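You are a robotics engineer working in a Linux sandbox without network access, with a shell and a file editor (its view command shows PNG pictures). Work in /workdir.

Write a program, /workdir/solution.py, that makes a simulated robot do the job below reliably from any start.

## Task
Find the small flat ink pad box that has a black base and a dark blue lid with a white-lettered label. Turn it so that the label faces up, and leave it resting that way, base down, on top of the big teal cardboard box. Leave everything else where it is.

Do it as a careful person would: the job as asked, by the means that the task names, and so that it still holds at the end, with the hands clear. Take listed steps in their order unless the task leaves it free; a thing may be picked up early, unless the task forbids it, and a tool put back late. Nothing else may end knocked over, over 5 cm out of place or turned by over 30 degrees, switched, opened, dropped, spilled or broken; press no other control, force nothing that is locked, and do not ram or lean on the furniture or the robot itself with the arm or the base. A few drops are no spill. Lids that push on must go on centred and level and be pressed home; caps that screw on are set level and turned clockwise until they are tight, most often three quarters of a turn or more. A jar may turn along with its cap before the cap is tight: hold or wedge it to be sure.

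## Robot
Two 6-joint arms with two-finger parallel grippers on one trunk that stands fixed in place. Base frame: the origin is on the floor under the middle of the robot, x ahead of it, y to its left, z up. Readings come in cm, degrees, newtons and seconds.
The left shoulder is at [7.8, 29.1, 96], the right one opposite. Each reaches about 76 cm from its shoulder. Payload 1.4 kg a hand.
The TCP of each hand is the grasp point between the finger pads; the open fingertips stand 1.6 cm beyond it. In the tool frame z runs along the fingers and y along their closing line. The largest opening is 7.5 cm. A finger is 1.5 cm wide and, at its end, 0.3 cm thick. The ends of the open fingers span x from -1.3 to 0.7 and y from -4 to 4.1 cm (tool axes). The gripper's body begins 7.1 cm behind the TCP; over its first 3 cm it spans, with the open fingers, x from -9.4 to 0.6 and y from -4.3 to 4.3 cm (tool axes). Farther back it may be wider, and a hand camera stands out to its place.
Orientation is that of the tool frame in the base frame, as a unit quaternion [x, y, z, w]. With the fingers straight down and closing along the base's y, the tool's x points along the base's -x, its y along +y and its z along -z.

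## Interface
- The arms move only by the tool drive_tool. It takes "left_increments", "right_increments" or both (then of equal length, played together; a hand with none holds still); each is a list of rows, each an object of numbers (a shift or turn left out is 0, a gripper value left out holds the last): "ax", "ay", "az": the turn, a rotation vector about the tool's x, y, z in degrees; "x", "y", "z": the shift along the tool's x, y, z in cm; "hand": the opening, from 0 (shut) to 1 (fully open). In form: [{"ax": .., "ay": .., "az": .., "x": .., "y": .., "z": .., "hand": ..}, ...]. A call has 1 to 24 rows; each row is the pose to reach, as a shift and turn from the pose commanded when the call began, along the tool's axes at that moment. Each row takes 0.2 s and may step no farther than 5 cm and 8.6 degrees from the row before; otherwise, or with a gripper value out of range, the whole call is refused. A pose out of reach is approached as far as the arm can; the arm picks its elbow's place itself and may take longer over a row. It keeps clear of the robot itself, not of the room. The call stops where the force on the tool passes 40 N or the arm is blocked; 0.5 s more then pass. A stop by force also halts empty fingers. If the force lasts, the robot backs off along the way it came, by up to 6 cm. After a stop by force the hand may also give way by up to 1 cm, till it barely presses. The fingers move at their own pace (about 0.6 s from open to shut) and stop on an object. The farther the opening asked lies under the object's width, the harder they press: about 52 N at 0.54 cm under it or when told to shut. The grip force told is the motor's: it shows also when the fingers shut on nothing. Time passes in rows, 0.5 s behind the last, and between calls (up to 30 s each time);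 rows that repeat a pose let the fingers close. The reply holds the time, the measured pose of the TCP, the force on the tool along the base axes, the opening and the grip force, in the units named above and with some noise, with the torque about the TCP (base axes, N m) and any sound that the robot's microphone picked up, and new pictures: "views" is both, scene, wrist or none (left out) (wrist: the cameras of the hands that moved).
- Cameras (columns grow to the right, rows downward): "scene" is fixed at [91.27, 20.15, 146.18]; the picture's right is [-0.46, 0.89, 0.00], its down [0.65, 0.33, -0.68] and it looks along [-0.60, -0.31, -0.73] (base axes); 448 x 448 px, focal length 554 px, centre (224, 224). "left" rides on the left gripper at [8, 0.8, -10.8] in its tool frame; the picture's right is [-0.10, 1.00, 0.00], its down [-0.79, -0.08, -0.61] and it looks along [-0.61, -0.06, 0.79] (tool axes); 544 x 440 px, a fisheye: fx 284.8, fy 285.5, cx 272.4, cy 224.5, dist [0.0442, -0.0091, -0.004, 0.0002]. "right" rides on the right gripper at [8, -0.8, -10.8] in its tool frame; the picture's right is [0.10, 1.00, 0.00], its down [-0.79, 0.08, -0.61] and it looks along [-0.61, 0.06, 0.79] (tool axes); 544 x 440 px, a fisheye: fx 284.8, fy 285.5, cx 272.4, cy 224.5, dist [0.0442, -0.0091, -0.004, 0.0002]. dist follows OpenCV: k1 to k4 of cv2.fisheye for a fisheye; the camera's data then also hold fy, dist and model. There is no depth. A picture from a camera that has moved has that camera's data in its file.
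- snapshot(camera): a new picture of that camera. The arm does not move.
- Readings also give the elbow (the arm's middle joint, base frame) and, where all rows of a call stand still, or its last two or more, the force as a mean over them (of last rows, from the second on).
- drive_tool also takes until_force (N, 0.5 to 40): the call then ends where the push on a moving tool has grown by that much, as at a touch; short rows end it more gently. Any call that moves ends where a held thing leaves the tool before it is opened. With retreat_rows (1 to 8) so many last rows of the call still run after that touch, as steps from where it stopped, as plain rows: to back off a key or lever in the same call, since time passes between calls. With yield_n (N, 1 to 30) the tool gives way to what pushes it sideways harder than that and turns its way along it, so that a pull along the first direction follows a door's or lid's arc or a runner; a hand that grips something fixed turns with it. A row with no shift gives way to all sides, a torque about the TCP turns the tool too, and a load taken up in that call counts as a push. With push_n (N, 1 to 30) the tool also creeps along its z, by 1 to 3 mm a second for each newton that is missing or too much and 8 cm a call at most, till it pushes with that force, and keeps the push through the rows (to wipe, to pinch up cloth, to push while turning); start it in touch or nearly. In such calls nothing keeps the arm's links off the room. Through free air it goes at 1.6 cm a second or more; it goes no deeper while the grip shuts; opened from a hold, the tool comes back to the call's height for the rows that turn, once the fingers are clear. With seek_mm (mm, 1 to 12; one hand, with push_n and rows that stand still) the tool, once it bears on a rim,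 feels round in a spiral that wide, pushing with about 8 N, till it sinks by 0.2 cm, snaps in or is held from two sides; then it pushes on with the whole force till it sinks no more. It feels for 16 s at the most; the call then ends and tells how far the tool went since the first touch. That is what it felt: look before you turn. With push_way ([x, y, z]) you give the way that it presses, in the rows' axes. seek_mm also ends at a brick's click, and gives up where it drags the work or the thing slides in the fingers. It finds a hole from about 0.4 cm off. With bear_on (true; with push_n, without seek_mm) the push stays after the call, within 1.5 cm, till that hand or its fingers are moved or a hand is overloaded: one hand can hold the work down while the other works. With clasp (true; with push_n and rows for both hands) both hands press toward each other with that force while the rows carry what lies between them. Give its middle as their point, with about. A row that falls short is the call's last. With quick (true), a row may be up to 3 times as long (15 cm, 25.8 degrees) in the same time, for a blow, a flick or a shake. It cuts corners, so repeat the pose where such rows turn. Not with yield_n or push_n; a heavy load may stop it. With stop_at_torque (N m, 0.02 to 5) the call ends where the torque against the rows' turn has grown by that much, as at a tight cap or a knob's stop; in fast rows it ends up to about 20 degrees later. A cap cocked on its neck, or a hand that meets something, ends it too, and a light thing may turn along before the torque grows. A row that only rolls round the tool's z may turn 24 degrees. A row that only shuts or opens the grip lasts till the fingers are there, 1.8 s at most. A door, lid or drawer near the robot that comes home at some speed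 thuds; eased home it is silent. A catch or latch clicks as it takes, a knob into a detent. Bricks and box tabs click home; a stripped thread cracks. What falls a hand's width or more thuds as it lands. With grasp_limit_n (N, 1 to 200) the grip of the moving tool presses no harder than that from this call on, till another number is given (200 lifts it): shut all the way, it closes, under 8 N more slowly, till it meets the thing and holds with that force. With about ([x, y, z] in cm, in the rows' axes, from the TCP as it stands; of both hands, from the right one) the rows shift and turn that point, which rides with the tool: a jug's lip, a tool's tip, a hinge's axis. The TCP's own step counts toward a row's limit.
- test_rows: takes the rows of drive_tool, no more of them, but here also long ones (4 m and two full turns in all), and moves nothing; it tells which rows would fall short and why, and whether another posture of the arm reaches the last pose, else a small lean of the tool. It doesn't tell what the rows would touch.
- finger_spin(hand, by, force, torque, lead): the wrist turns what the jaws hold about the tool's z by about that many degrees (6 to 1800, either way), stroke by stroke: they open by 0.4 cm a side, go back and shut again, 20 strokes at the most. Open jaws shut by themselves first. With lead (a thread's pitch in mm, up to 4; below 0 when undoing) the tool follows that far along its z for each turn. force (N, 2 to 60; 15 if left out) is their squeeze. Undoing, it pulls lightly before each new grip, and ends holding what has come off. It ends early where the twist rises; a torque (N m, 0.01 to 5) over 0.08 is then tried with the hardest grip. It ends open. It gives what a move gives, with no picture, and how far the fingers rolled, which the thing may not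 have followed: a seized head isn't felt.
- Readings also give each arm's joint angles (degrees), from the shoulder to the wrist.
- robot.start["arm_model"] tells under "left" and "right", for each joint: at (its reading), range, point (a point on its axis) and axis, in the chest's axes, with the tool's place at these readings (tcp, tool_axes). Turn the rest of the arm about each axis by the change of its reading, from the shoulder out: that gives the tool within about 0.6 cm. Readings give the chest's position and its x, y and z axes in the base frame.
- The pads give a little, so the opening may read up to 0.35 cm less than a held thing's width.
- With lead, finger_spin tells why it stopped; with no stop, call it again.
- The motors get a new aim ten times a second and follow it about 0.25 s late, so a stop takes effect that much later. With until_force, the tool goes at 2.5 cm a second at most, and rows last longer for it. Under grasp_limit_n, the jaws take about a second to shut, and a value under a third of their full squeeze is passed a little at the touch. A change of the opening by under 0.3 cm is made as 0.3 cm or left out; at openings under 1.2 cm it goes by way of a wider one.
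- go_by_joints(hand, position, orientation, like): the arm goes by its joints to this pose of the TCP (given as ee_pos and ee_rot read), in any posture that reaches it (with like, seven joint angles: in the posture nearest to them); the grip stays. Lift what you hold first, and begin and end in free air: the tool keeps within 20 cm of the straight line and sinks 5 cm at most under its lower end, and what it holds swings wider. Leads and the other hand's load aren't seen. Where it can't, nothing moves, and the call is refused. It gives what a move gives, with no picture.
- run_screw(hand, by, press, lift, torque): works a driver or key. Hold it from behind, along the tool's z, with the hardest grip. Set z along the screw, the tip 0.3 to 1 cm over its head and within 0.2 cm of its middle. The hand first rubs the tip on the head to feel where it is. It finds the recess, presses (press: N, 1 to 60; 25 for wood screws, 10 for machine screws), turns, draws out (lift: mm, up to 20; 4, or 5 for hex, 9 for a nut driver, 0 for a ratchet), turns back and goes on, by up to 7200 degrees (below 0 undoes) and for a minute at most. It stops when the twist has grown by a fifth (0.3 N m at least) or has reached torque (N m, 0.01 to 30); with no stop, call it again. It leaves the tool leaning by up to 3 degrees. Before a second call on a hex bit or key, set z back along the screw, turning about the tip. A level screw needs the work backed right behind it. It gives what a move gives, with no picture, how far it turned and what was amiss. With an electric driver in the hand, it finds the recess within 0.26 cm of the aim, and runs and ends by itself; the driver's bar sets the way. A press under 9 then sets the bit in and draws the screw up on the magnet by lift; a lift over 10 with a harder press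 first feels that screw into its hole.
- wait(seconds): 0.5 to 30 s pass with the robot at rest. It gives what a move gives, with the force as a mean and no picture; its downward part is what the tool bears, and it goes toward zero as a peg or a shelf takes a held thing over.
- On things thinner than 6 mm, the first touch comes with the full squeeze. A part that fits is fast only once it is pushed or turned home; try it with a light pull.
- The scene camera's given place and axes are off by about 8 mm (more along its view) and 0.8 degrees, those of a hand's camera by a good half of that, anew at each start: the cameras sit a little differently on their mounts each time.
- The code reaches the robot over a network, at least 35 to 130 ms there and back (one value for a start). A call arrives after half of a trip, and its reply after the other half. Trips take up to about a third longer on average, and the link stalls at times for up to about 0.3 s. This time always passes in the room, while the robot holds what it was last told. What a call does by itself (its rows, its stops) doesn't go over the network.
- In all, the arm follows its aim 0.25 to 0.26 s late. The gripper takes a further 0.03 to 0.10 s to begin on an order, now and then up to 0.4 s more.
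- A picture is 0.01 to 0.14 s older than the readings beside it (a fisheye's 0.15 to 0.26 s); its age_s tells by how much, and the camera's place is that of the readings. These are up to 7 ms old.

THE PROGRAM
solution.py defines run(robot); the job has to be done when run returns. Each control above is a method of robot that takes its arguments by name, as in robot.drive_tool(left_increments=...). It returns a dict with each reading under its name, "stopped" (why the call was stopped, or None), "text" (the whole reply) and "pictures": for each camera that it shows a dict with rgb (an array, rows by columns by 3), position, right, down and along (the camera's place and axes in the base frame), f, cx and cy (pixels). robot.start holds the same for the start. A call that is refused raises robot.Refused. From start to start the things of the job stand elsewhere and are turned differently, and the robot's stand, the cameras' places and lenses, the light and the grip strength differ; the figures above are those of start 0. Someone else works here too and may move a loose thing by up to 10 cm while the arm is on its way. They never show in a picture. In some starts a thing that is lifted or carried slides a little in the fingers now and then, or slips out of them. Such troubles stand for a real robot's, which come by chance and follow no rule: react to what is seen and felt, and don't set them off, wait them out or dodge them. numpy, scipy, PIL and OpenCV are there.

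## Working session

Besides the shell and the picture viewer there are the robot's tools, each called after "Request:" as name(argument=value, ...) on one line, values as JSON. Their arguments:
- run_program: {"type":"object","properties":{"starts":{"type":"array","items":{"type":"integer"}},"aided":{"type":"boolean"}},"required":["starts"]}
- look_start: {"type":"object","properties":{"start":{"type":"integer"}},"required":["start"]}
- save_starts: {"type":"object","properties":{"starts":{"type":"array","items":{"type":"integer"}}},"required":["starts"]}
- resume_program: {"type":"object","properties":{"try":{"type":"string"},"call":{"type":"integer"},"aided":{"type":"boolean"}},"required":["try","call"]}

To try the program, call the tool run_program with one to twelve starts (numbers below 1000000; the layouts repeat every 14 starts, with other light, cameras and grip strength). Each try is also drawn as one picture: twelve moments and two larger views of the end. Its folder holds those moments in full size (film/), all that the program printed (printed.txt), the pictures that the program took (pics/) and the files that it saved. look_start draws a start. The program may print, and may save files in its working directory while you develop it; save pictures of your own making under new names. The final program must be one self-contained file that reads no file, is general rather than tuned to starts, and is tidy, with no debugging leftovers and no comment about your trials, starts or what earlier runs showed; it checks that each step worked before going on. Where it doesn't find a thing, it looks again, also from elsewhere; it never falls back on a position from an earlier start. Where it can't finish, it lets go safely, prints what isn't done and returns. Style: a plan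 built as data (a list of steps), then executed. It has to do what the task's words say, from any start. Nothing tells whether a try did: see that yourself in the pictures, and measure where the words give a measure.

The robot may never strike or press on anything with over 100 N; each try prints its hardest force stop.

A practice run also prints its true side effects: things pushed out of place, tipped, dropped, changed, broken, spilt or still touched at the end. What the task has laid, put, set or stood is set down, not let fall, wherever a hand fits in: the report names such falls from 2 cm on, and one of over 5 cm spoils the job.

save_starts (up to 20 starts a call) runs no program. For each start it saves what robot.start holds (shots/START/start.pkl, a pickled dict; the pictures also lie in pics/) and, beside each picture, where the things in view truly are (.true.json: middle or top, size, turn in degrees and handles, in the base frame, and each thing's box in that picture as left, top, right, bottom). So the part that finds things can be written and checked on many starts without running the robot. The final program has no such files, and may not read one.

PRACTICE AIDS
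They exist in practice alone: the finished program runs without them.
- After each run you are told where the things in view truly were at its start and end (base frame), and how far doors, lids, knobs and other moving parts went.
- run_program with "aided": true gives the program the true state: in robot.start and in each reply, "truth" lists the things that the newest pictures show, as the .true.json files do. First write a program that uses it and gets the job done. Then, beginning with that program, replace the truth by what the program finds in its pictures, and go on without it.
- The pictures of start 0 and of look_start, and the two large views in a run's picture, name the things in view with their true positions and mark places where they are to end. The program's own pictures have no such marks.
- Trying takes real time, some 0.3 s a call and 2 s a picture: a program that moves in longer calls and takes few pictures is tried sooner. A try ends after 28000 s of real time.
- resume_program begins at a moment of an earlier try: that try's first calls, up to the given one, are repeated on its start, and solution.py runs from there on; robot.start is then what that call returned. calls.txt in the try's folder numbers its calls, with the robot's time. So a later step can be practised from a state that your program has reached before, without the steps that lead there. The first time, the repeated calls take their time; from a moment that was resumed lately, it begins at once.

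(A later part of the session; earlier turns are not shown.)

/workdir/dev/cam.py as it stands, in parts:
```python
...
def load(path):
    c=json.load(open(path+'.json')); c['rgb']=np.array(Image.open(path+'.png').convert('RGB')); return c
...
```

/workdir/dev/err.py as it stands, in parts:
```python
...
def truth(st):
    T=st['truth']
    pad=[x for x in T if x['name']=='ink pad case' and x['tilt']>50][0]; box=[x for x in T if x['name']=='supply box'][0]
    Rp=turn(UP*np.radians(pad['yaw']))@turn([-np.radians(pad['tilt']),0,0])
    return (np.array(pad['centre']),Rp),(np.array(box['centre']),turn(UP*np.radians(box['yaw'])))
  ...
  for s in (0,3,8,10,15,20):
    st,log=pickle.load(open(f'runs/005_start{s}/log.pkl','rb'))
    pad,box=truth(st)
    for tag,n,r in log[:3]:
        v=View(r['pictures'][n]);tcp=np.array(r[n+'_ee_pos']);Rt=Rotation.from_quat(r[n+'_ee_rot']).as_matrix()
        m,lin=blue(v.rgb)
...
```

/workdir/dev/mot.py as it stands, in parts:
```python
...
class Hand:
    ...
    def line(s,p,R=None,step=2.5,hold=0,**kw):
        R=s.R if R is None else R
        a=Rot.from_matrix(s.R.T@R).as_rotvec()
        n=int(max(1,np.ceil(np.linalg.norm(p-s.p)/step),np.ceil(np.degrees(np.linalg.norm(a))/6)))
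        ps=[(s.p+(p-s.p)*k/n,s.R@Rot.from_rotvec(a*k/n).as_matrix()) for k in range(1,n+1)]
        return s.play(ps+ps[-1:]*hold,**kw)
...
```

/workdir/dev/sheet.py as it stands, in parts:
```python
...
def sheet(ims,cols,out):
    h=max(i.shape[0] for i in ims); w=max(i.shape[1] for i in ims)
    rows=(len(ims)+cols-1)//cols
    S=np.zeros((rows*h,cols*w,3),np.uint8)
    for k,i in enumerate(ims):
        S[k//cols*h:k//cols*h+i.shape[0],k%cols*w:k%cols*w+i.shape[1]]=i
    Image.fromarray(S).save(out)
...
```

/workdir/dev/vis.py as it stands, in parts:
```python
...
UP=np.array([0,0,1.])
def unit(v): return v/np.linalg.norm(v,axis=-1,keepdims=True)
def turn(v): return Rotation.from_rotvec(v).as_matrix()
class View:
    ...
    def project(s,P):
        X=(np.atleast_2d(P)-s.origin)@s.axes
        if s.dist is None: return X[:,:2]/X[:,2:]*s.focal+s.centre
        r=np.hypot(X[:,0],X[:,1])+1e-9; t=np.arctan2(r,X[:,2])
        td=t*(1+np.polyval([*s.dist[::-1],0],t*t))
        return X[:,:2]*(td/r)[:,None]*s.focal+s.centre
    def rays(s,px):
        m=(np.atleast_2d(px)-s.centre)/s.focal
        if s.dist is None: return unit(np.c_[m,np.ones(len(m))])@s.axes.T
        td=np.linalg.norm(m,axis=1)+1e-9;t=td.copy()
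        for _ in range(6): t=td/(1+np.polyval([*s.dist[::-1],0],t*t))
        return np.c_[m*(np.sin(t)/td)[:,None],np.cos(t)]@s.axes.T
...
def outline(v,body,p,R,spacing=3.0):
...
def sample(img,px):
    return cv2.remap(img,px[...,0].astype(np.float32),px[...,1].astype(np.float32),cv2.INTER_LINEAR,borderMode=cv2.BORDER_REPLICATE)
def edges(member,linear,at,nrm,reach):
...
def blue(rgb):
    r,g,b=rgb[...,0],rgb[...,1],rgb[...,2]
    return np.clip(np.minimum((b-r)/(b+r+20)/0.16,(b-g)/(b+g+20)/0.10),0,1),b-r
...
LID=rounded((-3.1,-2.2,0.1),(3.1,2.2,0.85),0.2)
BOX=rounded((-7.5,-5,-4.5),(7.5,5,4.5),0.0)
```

View /workdir/dev/a.png

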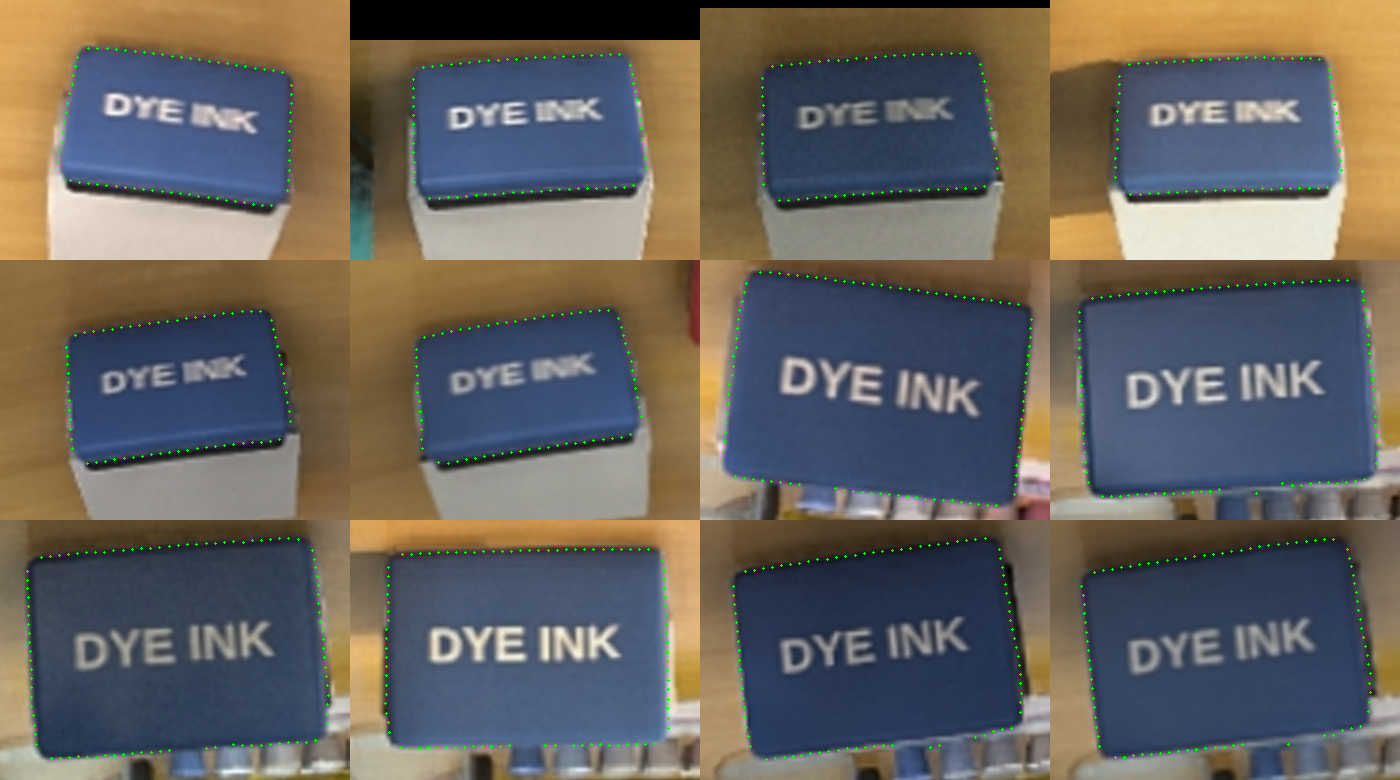

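```bash
cd /workdir; cat > dev/bundle.py <<'E'
import sys,pickle;sys.path.insert(0,'dev')
from vis import *; from sheet import sheet
from err import truth
np.set_printoptions(precision=2,suppress=True,linewidth=200)
def fit(v,body,p,R,col,reaches,minst=.35):
    m,lin=col(v.rgb)
    for reach in reaches:
        pts,at,nrm=outline(v,body,p,R)
        off,stg=edges(m,lin,at,nrm,reach);ok=(stg>minst)&(at>6).all(1)&(at<[538,434]).all(1)
        tg=at+off[:,None]*nrm
        if body is BOX: ok&=~((tg[:,1]>170)&(abs(tg[:,0]-272)<(tg[:,1]-170)*1.0+100))
        def res(x): return np.r_[((v.project(pts[ok]@(turn(x[3:])@R).T+p+x[:3])-tg[ok])*nrm[ok]).sum(1),x[3:]/.1,x[:3]/2]
        o=least_squares(res,np.zeros(6),loss='cauchy',f_scale=reach/6);p=p+o.x[:3];R=turn(o.x[3:])@R
    return p,R,(pts[ok],tg[ok],nrm[ok])
D=[]
for si,s in enumerate((0,3,8,10,15,20)):
    st,log=pickle.load(open(f'runs/005_start{s}/log.pkl','rb'))
    pad,box=truth(st)
    for tag,n,r in log[:3]:
        v=View(r['pictures'][n]);tcp=np.array(r[n+'_ee_pos']);Rt=Rotation.from_quat(r[n+'_ee_rot']).as_matrix()
        m,lin=blue(v.rgb)
        N,lab,stats,cen=cv2.connectedComponentsWithStats((m>.7).astype(np.uint8))
        c=v.project(pad[0])[0];k=min((k for k in range(1,N) if stats[k,4]>1200),key=lambda k:np.linalg.norm(cen[k]-c))
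        p=v.origin+v.rays(cen[k])[0]*np.linalg.norm(pad[0]-v.origin)
        p,R,A=fit(v,LID,p,pad[1],blue,(12,6,3,3))
        E=R@pad[1].T
        pb,Rb,B=fit(v,BOX,p+E@(box[0]-pad[0]),E@box[1],teal,(25,12,6,3))
        D.append((si,s,tag,v,tcp,Rt,pad,box,A,B))
def res(x,show=False):
    out=[];dl=x[:6]
    for i,(si,s,tag,v,tcp,Rt,pad,box,A,B) in enumerate(D):
        e=x[30+6*i:36+6*i];b=x[6+4*si:10+4*si];E=turn(e[3:]).T
        pts=A[0].copy()
        for a,mid in enumerate((0,0,.475)): pts[:,a]+=np.where(pts[:,a]>mid,dl[3+a],dl[a])
        for W,(_,tg,nrm) in ((pts@pad[1].T+pad[0],A),(B[0]@(turn(UP*b[3])@box[1]).T+box[0]+b[:3],B)):
            out.append(((v.project((W-tcp-e[:3])@E.T+tcp)-tg)*nrm).sum(1))
        out.append(np.r_[b[:3]/.02,b[3]/.002])
        if i%3: out.append((e-x[24+6*i:30+6*i])/[.1,.1,.1,.005,.005,.005])
        if show: print(s,tag,'rot in tool',np.degrees(Rt.T@e[3:]),'tcp in tool',Rt.T@e[:3],'base',e[:3],len(B[0]))
    return np.concatenate(out+[dl/.3])
o=least_squares(res,np.zeros(30+6*len(D)),max_nfev=8,loss='soft_l1')
o=least_squares(res,o.x,loss='cauchy',f_scale=.5,max_nfev=20)
res(o.x,True);print(o.x[:3]+[-3.1,-2.2,.1],o.x[3:6]+[3.1,2.2,.85],np.median(abs(o.fun)))
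E
time python3 dev/bundle.py
```

```text
0 hi rot in tool [-1.26  1.53 -1.35] tcp in tool [ 0.01 -0.01  0.01] base [ 0.   -0.01 -0.01] 51
0 d9 rot in tool [-1.24  1.29 -2.32] tcp in tool [ 0.01 -0.01  0.01] base [ 0.01 -0.01 -0.01] 37
0 d4.5 rot in tool [ 1.02  7.76 -1.12] tcp in tool [ 0.02 -0.    0.02] base [ 0.   -0.   -0.03] 1
3 hi rot in tool [ 3.78 -3.63 -2.2 ] tcp in tool [-0.02 -0.01  0.  ] base [-0.   -0.02  0.01] 135
3 d9 rot in tool [ 5.57 -9.98 -2.42] tcp in tool [-0.04 -0.02 -0.01] base [-0.   -0.03  0.04] 139
3 d4.5 rot in tool [ 5.48 -6.42 -5.14] tcp in tool [-0.03 -0.02 -0.02] base [-0.01 -0.02  0.04] 77
8 hi rot in tool [-0.81 -1.75 -2.06] tcp in tool [ 0.01 -0.03  0.02] base [-0.01 -0.03 -0.02] 144
8 d9 rot in tool [-0.59 -2.64 -1.02] tcp in tool [-0.02 -0.02 -0.  ] base [-0.01 -0.03  0.02] 102
8 d4.5 rot in tool [-0.77  0.59 -0.71] tcp in tool [ 0.02 -0.01  0.03] base [ 0.   -0.01 -0.03] 60
10 hi rot in tool [ 0.39  2.44 -3.85] tcp in tool [ 0.02 -0.    0.01] base [-0.01  0.   -0.02] 130
10 d9 rot in tool [ 1.23  0.28 -3.01] tcp in tool [ 0.01 -0.   -0.03] base [-0.02  0.02  0.01] 167
10 d4.5 rot in tool [-0.27  3.44 -1.43] tcp in tool [ 0.02  0.   -0.  ] base [-0.01  0.01 -0.01] 84
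15 hi rot in tool [ 2.   -1.41  1.19] tcp in tool [-0.01  0.01 -0.01] base [-0.    0.01  0.02] 83
15 d9 rot in tool [ 1.66 -4.67  1.98] tcp in tool [-0.02 -0.   -0.02] base [ 0.   -0.    0.03] 71
15 d4.5 rot in tool [ 2.13 -4.02  2.57] tcp in tool [-0.02  0.   -0.02] base [-0.    0.    0.03] 60
20 hi rot in tool [ 1.41 -0.68  2.63] tcp in tool [-0.01  0.01 -0.01] base [0.   0.01 0.01] 60
20 d9 rot in tool [ 1.57 -4.76  3.2 ] tcp in tool [-0.02  0.02 -0.02] base [0.01 0.01 0.02] 76
20 d4.5 rot in tool [ 0.97 -4.93  3.85] tcp in tool [-0.02  0.02 -0.01] base [0.02 0.02 0.02] 63
[-3.08 -2.15  0.11] [3.09 2.23 0.85] 0.57338714438249
real	0m10.613s
user	0m13.326s
sys	0m0.270s
```

```bash
cd /workdir; python3 - <<'E'
s=open('dev/bundle.py').read()
i=s.index("o=least_squares(res,np.zeros(30")
s=s[:i]+'''x=np.zeros(30+6*len(D))
for sc in (30,10,5,2,1,.5,.5,.5,.5,.5):
    f=res(x);J=np.stack([(res(x+1e-5*e)-f)/1e-5 for e in np.eye(len(x))],1);w=1/np.sqrt(1+(f/sc)**2)
    x=x-np.linalg.lstsq(J*w[:,None],f*w,rcond=None)[0]
f=res(x,True);print(x[:3]+[-3.1,-2.2,.1],x[3:6]+[3.1,2.2,.85],np.median(abs(f)))
'''
open('dev/bundle.py','w').write(s)
E
python3 dev/bundle.py
```

```text
0 hi rot in tool [-0.91  0.62 -1.44] tcp in tool [ 0.23 -0.22  0.5 ] base [ 0.29 -0.01 -0.51] 51
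0 d9 rot in tool [-0.82 -0.02 -2.08] tcp in tool [ 0.04 -0.1   0.51] base [ 0.31  0.16 -0.38] 37
0 d4.5 rot in tool [-0.56  0.25 -2.32] tcp in tool [ 0.47 -0.1   0.75] base [ 0.21  0.07 -0.86] 1
3 hi rot in tool [ 0.06 -1.45 -1.19] tcp in tool [-0.77 -1.   -0.51] base [-0.59 -0.83  0.91] 135
3 d9 rot in tool [-0.47 -2.33 -0.92] tcp in tool [-1.24 -0.94 -0.6 ] base [-0.37 -0.96  1.31] 139
3 d4.5 rot in tool [-1.51 -2.99 -1.71] tcp in tool [-0.82 -0.6  -0.58] base [-0.3  -0.54  0.99] 77
8 hi rot in tool [-1.48 -0.57 -1.53] tcp in tool [-0.4  -0.4   0.28] base [ 0.06 -0.62  0.09] 144
8 d9 rot in tool [-1.43 -0.47 -1.54] tcp in tool [-0.51 -0.39  0.22] base [ 0.09 -0.64  0.22] 102
8 d4.5 rot in tool [-1.49 -0.06 -1.6 ] tcp in tool [-0.09 -0.02  0.33] base [ 0.2  -0.23 -0.17] 60
10 hi rot in tool [-1.02  0.75 -4.01] tcp in tool [ 0.39 -0.26 -0.45] base [-0.6   0.23  0.03] 130
10 d9 rot in tool [-0.64 -0.12 -4.06] tcp in tool [ 0.26 -0.17 -0.46] base [-0.48  0.24  0.13] 167
10 d4.5 rot in tool [-0.9   0.02 -4.57] tcp in tool [ 0.68  0.09 -0.52] base [-0.53  0.66 -0.12] 84
15 hi rot in tool [-0.35 -1.54  1.34] tcp in tool [-0.   -0.32 -1.28] base [-0.91 -0.31  0.9 ] 83
15 d9 rot in tool [-0.62 -1.57  1.57] tcp in tool [-0.32 -0.07 -1.24] base [-0.69 -0.06  1.08] 71
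15 d4.5 rot in tool [-0.61 -1.62  1.7 ] tcp in tool [ 0.24 -0.17 -1.3 ] base [-1.09 -0.19  0.74] 60
20 hi rot in tool [-0.46 -0.92  3.05] tcp in tool [ 0.   -0.06 -1.34] base [-0.73  0.63  0.93] 60
20 d9 rot in tool [-0.72 -1.46  3.2 ] tcp in tool [-0.26  0.03 -1.45] base [-0.6   0.64  1.19] 76
20 d4.5 rot in tool [-0.91 -1.45  3.09] tcp in tool [ 0.2   0.36 -1.51] base [-0.6   1.13  0.91] 63
[-2.96 -2.15 -0.1 ] [3.28 2.21 0.77] 0.10770008447625364
```

```bash
cd /workdir
cat > dev/fing.py <<'E'
import sys,pickle;sys.path.insert(0,'dev')
from vis import *; from sheet import sheet
np.set_printoptions(precision=2,suppress=True,linewidth=200)
# mean picture of the fingers back-projected on the plane x=0.65
ims=[]
for n in('left','right'):
    acc=[]
    for s in range(20):
        st=pickle.load(open(f'shots/{s}/start.pkl','rb'))
        v=View(st['pictures'][n]);tcp=np.array(st[n+'_ee_pos']);Rt=Rotation.from_quat(st[n+'_ee_rot']).as_matrix()
        if s<3: print(n,Rt.T@(v.origin-tcp),(Rt.T@v.axes).T.ravel())
        Y,Z=np.meshgrid(np.arange(-8,8,.02),np.arange(3,-7,-.02))
        P=np.stack([0*Y+.65,Y,Z],-1).reshape(-1,3)@Rt.T+tcp
        im=sample(v.rgb,v.project(P).reshape(*Y.shape,2))
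        acc.append(im)
    m=np.median(acc,0);im=(255*(m/255)**.6).astype(np.uint8)
    for y in range(-8,8): cv2.line(im,(int((y+8)*50),0),(int((y+8)*50),500),(0,255,0) if y else (255,0,0),1)
    for z in range(-7,3): cv2.line(im,(0,int((3-z)*50)),(800,int((3-z)*50)),(0,255,0) if z else (255,0,0),1)
    ims.append(im)
sheet(ims,2,'dev/a.png')
E
python3 dev/fing.py
```

```text
left [  8.1    0.71 -10.71] [-0.1   1.   -0.   -0.79 -0.08 -0.61 -0.61 -0.06  0.79]
left [  7.88   0.72 -10.71] [-0.1   1.   -0.   -0.79 -0.08 -0.61 -0.61 -0.06  0.79]
left [  7.89   0.84 -10.71] [-0.1   1.   -0.   -0.79 -0.08 -0.61 -0.61 -0.06  0.79]
right [  7.98  -0.85 -10.75] [ 0.1   1.    0.   -0.79  0.08 -0.61 -0.61  0.06  0.79]
right [  7.94  -0.74 -10.72] [ 0.1   1.   -0.   -0.79  0.07 -0.61 -0.61  0.06  0.79]
right [  8.01  -0.69 -10.75] [ 0.1   1.    0.   -0.79  0.08 -0.61 -0.61  0.06  0.79]
```

View /workdir/dev/a.png

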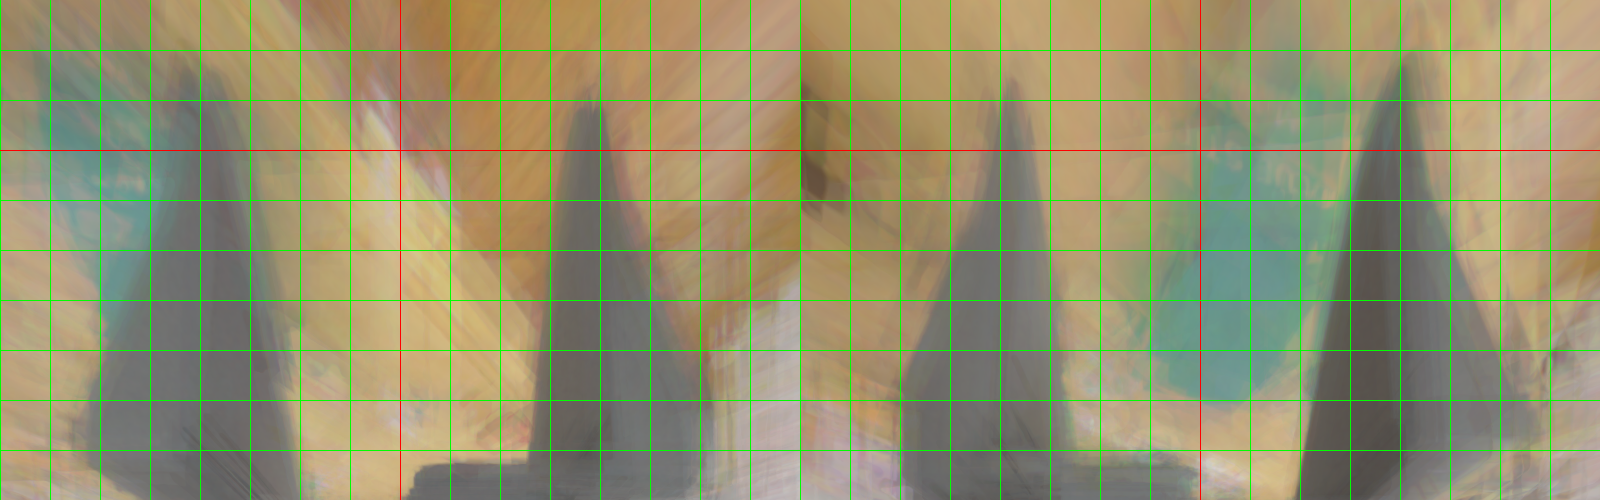

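```bash
cd /workdir; cat > dev/fing2.py <<'E'
import sys,pickle;sys.path.insert(0,'dev')
from vis import *; from sheet import sheet
np.set_printoptions(precision=2,suppress=True,linewidth=200)
F0=np.array([[.65,2.1,-4.0],[.65,.85,-1.3],[.65,.55,0],[.65,.25,1.6],[.65,0,1.6],[-.55,0,1.6],[-2.3,0,-.5],[-5,0,-3.6]])
CNT=[12,6,8,2,6,8,8]
def fpts(F,w):
    P=[];T=[]
    for s in(-1,1):
        G=(F+[0,w/2,0])*[1,s,1]
        for a,b,n in zip(G,G[1:],CNT):
            P.append(a+np.outer((np.arange(n)+.5)/n,b-a));T.append(np.tile(unit(b-a)*s,(n,1)))
    return np.vstack(P),np.vstack(T)
def toolview(r,n):
    v=View(r['pictures'][n]);tcp=np.array(r[n+'_ee_pos']);Rt=Rotation.from_quat(r[n+'_ee_rot']).as_matrix()
    v.origin=Rt.T@(v.origin-tcp);v.axes=Rt.T@v.axes;return v
def nrms(v,P,T):
    at=v.project(P);t=unit(v.project(P+.01*T)-at);return at,np.c_[-t[:,1],t[:,0]]
def moved(v,P,x): return (P-v.origin-x[:3])@turn(x[3:])+v.origin
def coarse(v,P,T):
    at,nrm=nrms(v,P,T);L=np.log(cv2.GaussianBlur(v.rgb,(0,0),1.2)+20)
    G=np.stack(np.meshgrid(np.arange(-1.2,1.21,.08),np.arange(-1.2,1.21,.08),np.arange(-1.8,1.81,.2)),-1).reshape(-1,3)@v.axes.T
    px=v.project((P[None]-G[:,None]).reshape(-1,3)).reshape(len(G),-1,2)
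    d=(sample(L,px+2*nrm)-sample(L,px-2*nrm)).max(2)
    sc=np.clip(d,-.3,.4).mean(1);return G[np.argmax(sc)],sc.max()
def fine(v,at,nrm,reach=3):
    t=np.arange(-reach-1,reach+1.01,.25);px=at[:,None]+t[None,:,None]*nrm[:,None]
    f=sample(v.rgb,px);g=np.linalg.norm(f[:,8:]-f[:,:-8],axis=2)
    w=np.maximum(g-.7*g.max(1,keepdims=True),0)+1e-9
    return (w*t[4:-4]).sum(1)/w.sum(1),g.max(1)
if __name__=='__main__':
  D=[]
  for n in('left','right'):
    for s in range(20):
        st=pickle.load(open(f'shots/{s}/start.pkl','rb'));v=toolview(st,n)
        P,T=fpts(F0,7.5);g,sc=coarse(v,P,T);D.append([n,s,v,np.r_[g,0,0,0],sc])
  F=F0.copy()
  free=[(0,1),(1,1),(2,1),(3,1),(5,0),(6,0),(7,0)]
  for it in range(3):
    P,T=fpts(F,7.5);obs=[]
    for d in D:
        v=d[2];at,nrm=nrms(v,moved(v,P,d[3]),T);off,g=fine(v,at,nrm,4 if it==0 else 2);obs.append((at+off[:,None]*nrm,nrm,g>12))
    def mk(y):
        G=F0.copy()
        for k,ij in enumerate(free): G[ij]+=y[k]
        return G
    def res(y):
        P,_=fpts(mk(y),7.5);out=[]
        for i,(d,(tg,nrm,ok)) in enumerate(zip(D,obs)):
            x=y[7+6*i:13+6*i];out+=[((d[2].project(moved(d[2],P,x))-tg)*nrm).sum(1)*ok,x/[1,1,1,.01,.01,.01]*.5]
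        return np.concatenate(out)
    y=np.r_[[F[ij]-F0[ij] for ij in free],np.concatenate([d[3] for d in D])]
    for sc in (2,1,.5):
        f=res(y);J=np.stack([(res(y+1e-5*e)-f)/1e-5 for e in np.eye(len(y))],1);w=1/np.sqrt(1+(f/sc)**2)
        y=y-np.linalg.lstsq(J*w[:,None],f*w,rcond=None)[0]
    F=mk(y)
    for i,d in enumerate(D): d[3]=y[7+6*i:13+6*i]
    print(np.median(abs(res(y))))
  print(F.round(2).tolist())
  for n in('left','right'):
    X=np.array([np.r_[d[3][:3]@d[2].axes,np.degrees(d[3][3:]@d[2].axes),d[4]] for d in D if d[0]==n]);print(n,X.mean(0),X.std(0),X.min(0),X.max(0))
  ims=[]
  for d in D[::5]:
    v=d[2];im=cv2.resize(v.rgb.astype(np.uint8),None,fx=2,fy=2)
    for a in v.project(moved(v,fpts(F,7.5)[0],d[3])): cv2.circle(im,tuple(((a+.5)*2-.5).round().astype(int)),1,(0,255,0),-1)
    ims.append(im[320:660,200:900])
  sheet(ims,2,'dev/a.png')
E
time python3 dev/fing2.py
```

```text
0.15275647651387542
0.14497896027115428
0.13903167865240434
[[0.65, 1.84, -4.0], [0.65, 0.76, -1.3], [0.65, 0.53, 0.0], [0.65, 0.27, 1.6], [0.65, 0.0, 1.6], [-0.54, 0.0, 1.6], [-2.27, 0.0, -0.5], [-4.33, 0.0, -3.6]]
left [ 0.15  0.27  0.06  1.19 -0.08  0.06  0.31] [0.28 0.23 0.31 0.32 0.28 0.19 0.04] [-0.25 -0.21 -0.39  0.76 -0.62 -0.29  0.23] [0.91 0.65 0.75 1.85 0.53 0.45 0.38]
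right [-0.11  0.31  0.14  1.19  0.18 -0.04  0.35] [0.23 0.3  0.68 0.27 0.22 0.3  0.02] [-0.49 -0.25 -0.93  0.72 -0.24 -0.8   0.32] [0.37 0.98 1.36 1.84 0.6  0.55 0.38]
real	0m16.487s
user	0m21.250s
sys	0m1.224s
```

View /workdir/dev/a.png

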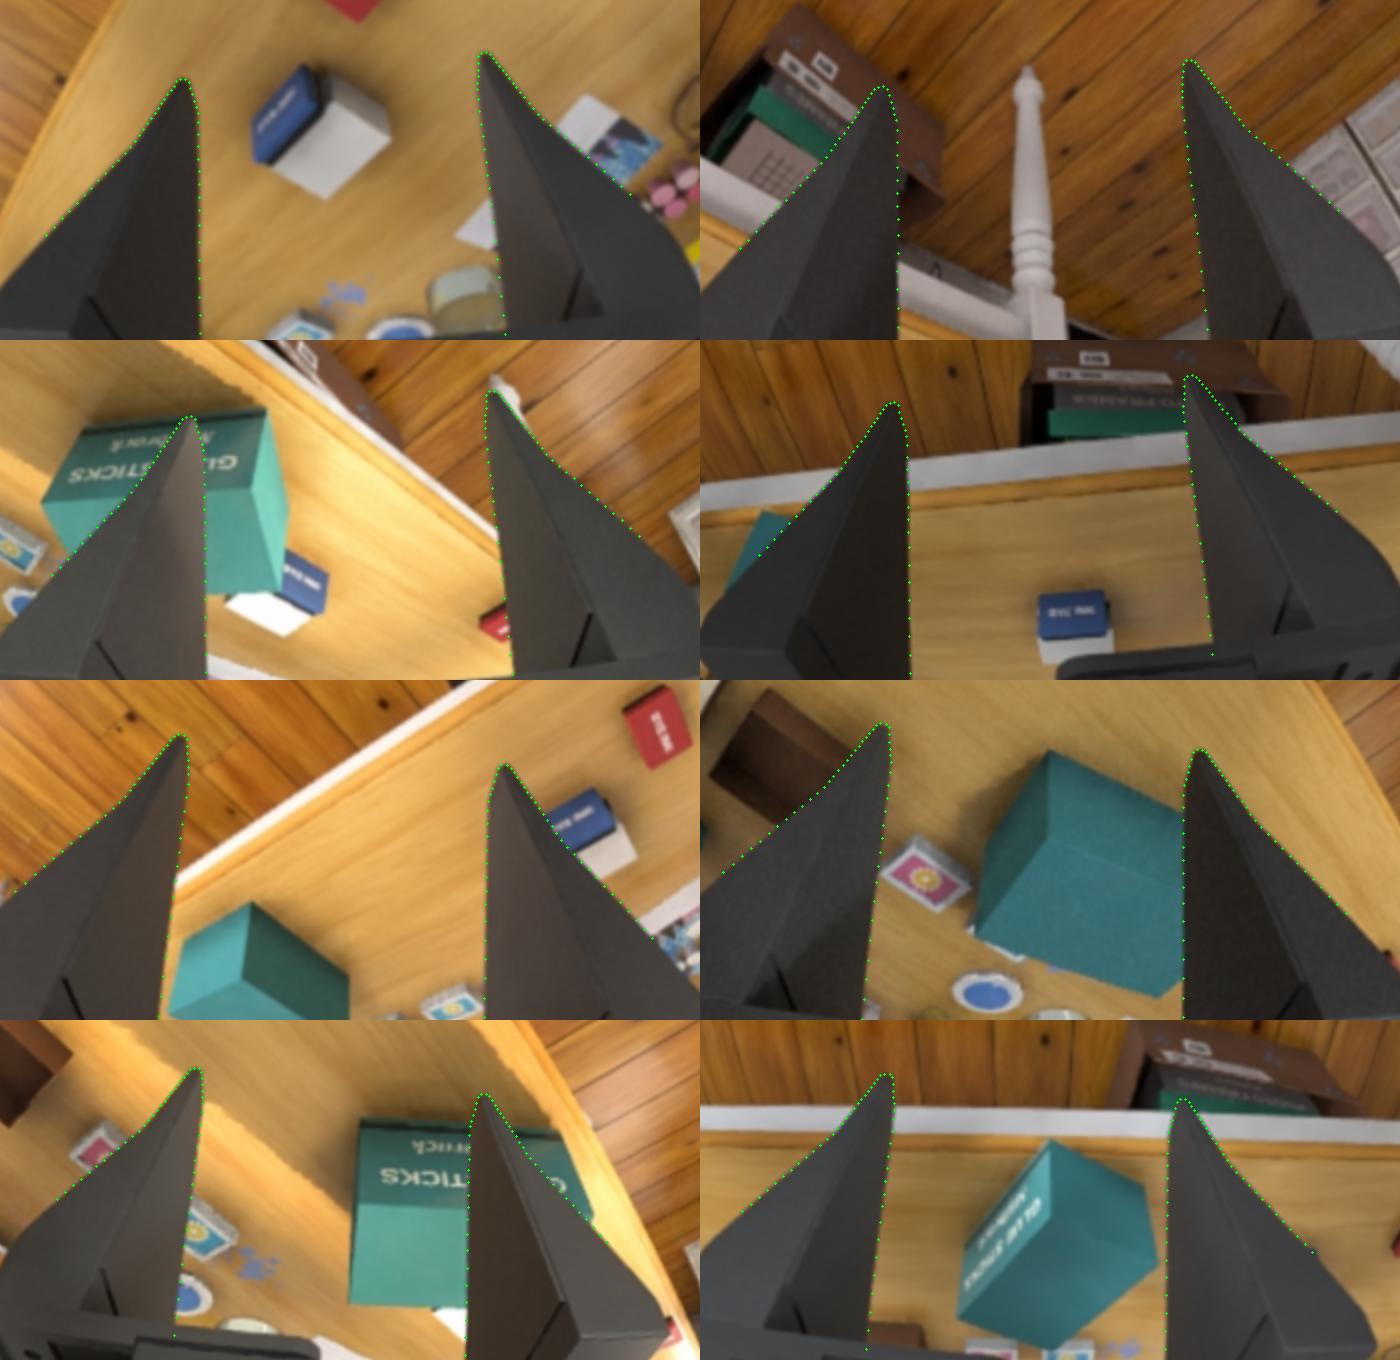

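```bash
cd /workdir; sed -i 's/free=\[(0,1),(1,1),(2,1),(3,1),(5,0),(6,0),(7,0)\]/free=[(0,1),(1,1),(2,1),(3,1),(5,0),(6,0),(7,0),(1,2)]/; s#x/\[1,1,1,.01,.01,.01\]\*.5\]#x/[1,1,1,.002,.002,.002]*.5]#' dev/fing2.py; python3 dev/fing2.py | tail -4
```

```text
0.19923493905006834
[[0.65, 1.99, -4.0], [0.65, 0.82, -1.28], [0.65, 0.55, 0.0], [0.65, 0.28, 1.6], [0.65, 0.0, 1.6], [-0.52, 0.0, 1.6], [-2.19, 0.0, -0.5], [-4.16, 0.0, -3.6]]
left [ 0.11 -0.03  0.03  0.    0.06  0.07  0.31] [0.29 0.22 0.31 0.15 0.19 0.16 0.04] [-0.33 -0.43 -0.43 -0.46 -0.29 -0.25  0.23] [0.89 0.32 0.69 0.38 0.5  0.42 0.38]
right [-0.05  0.02  0.1   0.   -0.03 -0.04  0.35] [0.26 0.33 0.67 0.06 0.18 0.17 0.02] [-0.45 -0.66 -0.95 -0.09 -0.54 -0.46  0.32] [0.43 0.71 1.3  0.15 0.3  0.32 0.38]
```

Request:
save_starts(starts=[20,21,22,23,24,25,26,27,28,29,30,31,32,33,34,35,36,37,38,39])

```text
shots/20: start.pkl, pics/000_scene.true.json, pics/000_right.true.json, pics/000_left.true.json
shots/21: start.pkl, pics/000_scene.true.json, pics/000_right.true.json, pics/000_left.true.json
shots/22: start.pkl, pics/000_scene.true.json, pics/000_right.true.json, pics/000_left.true.json
shots/23: start.pkl, pics/000_scene.true.json, pics/000_right.true.json, pics/000_left.true.json
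shots/24: start.pkl, pics/000_scene.true.json, pics/000_right.true.json, pics/000_left.true.json
shots/25: start.pkl, pics/000_scene.true.json, pics/000_right.true.json, pics/000_left.true.json
shots/26: start.pkl, pics/000_scene.true.json, pics/000_right.true.json, pics/000_left.true.json
shots/27: start.pkl, pics/000_scene.true.json, pics/000_right.true.json, pics/000_left.true.json
shots/28: start.pkl, pics/000_scene.true.json, pics/000_right.true.json, pics/000_left.true.json
shots/29: start.pkl, pics/000_scene.true.json, pics/000_right.true.json, pics/000_left.true.json
shots/30: start.pkl, pics/000_scene.true.json, pics/000_right.true.json, pics/000_left.true.json
shots/31: start.pkl, pics/000_scene.true.json, pics/000_right.true.json, pics/000_left.true.json
shots/32: start.pkl, pics/000_scene.true.json, pics/000_right.true.json, pics/000_left.true.json
shots/33: start.pkl, pics/000_scene.true.json, pics/000_right.true.json, pics/000_left.true.json
shots/34: start.pkl, pics/000_scene.true.json, pics/000_right.true.json, pics/000_left.true.json
shots/35: start.pkl, pics/000_scene.true.json, pics/000_right.true.json, pics/000_left.true.json
shots/36: start.pkl, pics/000_scene.true.json, pics/000_right.true.json, pics/000_left.true.json
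shots/37: start.pkl, pics/000_scene.true.json, pics/000_right.true.json, pics/000_left.true.json
shots/38: start.pkl, pics/000_scene.true.json, pics/000_right.true.json, pics/000_left.true.json
shots/39: start.pkl, pics/000_scene.true.json, pics/000_right.true.json, pics/000_left.true.json
```

```bash
cd /workdir; python3 - <<'E'
import sys,pickle,json;sys.path.insert(0,'dev')
from vis import *; from sheet import sheet
ims=[]
for s in (15,22,23,27,29,31,33,36,37,38,10,7):
    st=pickle.load(open(f'shots/{s}/start.pkl','rb'));v=View(st['pictures']['scene'])
    r,g,b=np.moveaxis(v.rgb,2,0)
    bl=np.minimum((b-r)/(b+r+20),1.6*(b-g)/(b+g+20))
    im=st['pictures']['scene']['rgb'].copy()
    m=np.zeros_like(im);m[...,2]=np.clip(bl/.3,0,1)*255;m[...,0]=(bl>.2)*255
    m[...,1]=np.clip(np.minimum((g-r)/(g+r+20),0.3-2*(b-g)/(b+g+20))/.3,0,1)*255
    cv2.putText(im,str(s),(5,25),0,0.9,(255,255,0),2)
    ims+=[cv2.resize(i,(290,290),interpolation=cv2.INTER_AREA) for i in (im,m)]
sheet(ims,6,'dev/a.png')
E
```

```text
(no output)
```

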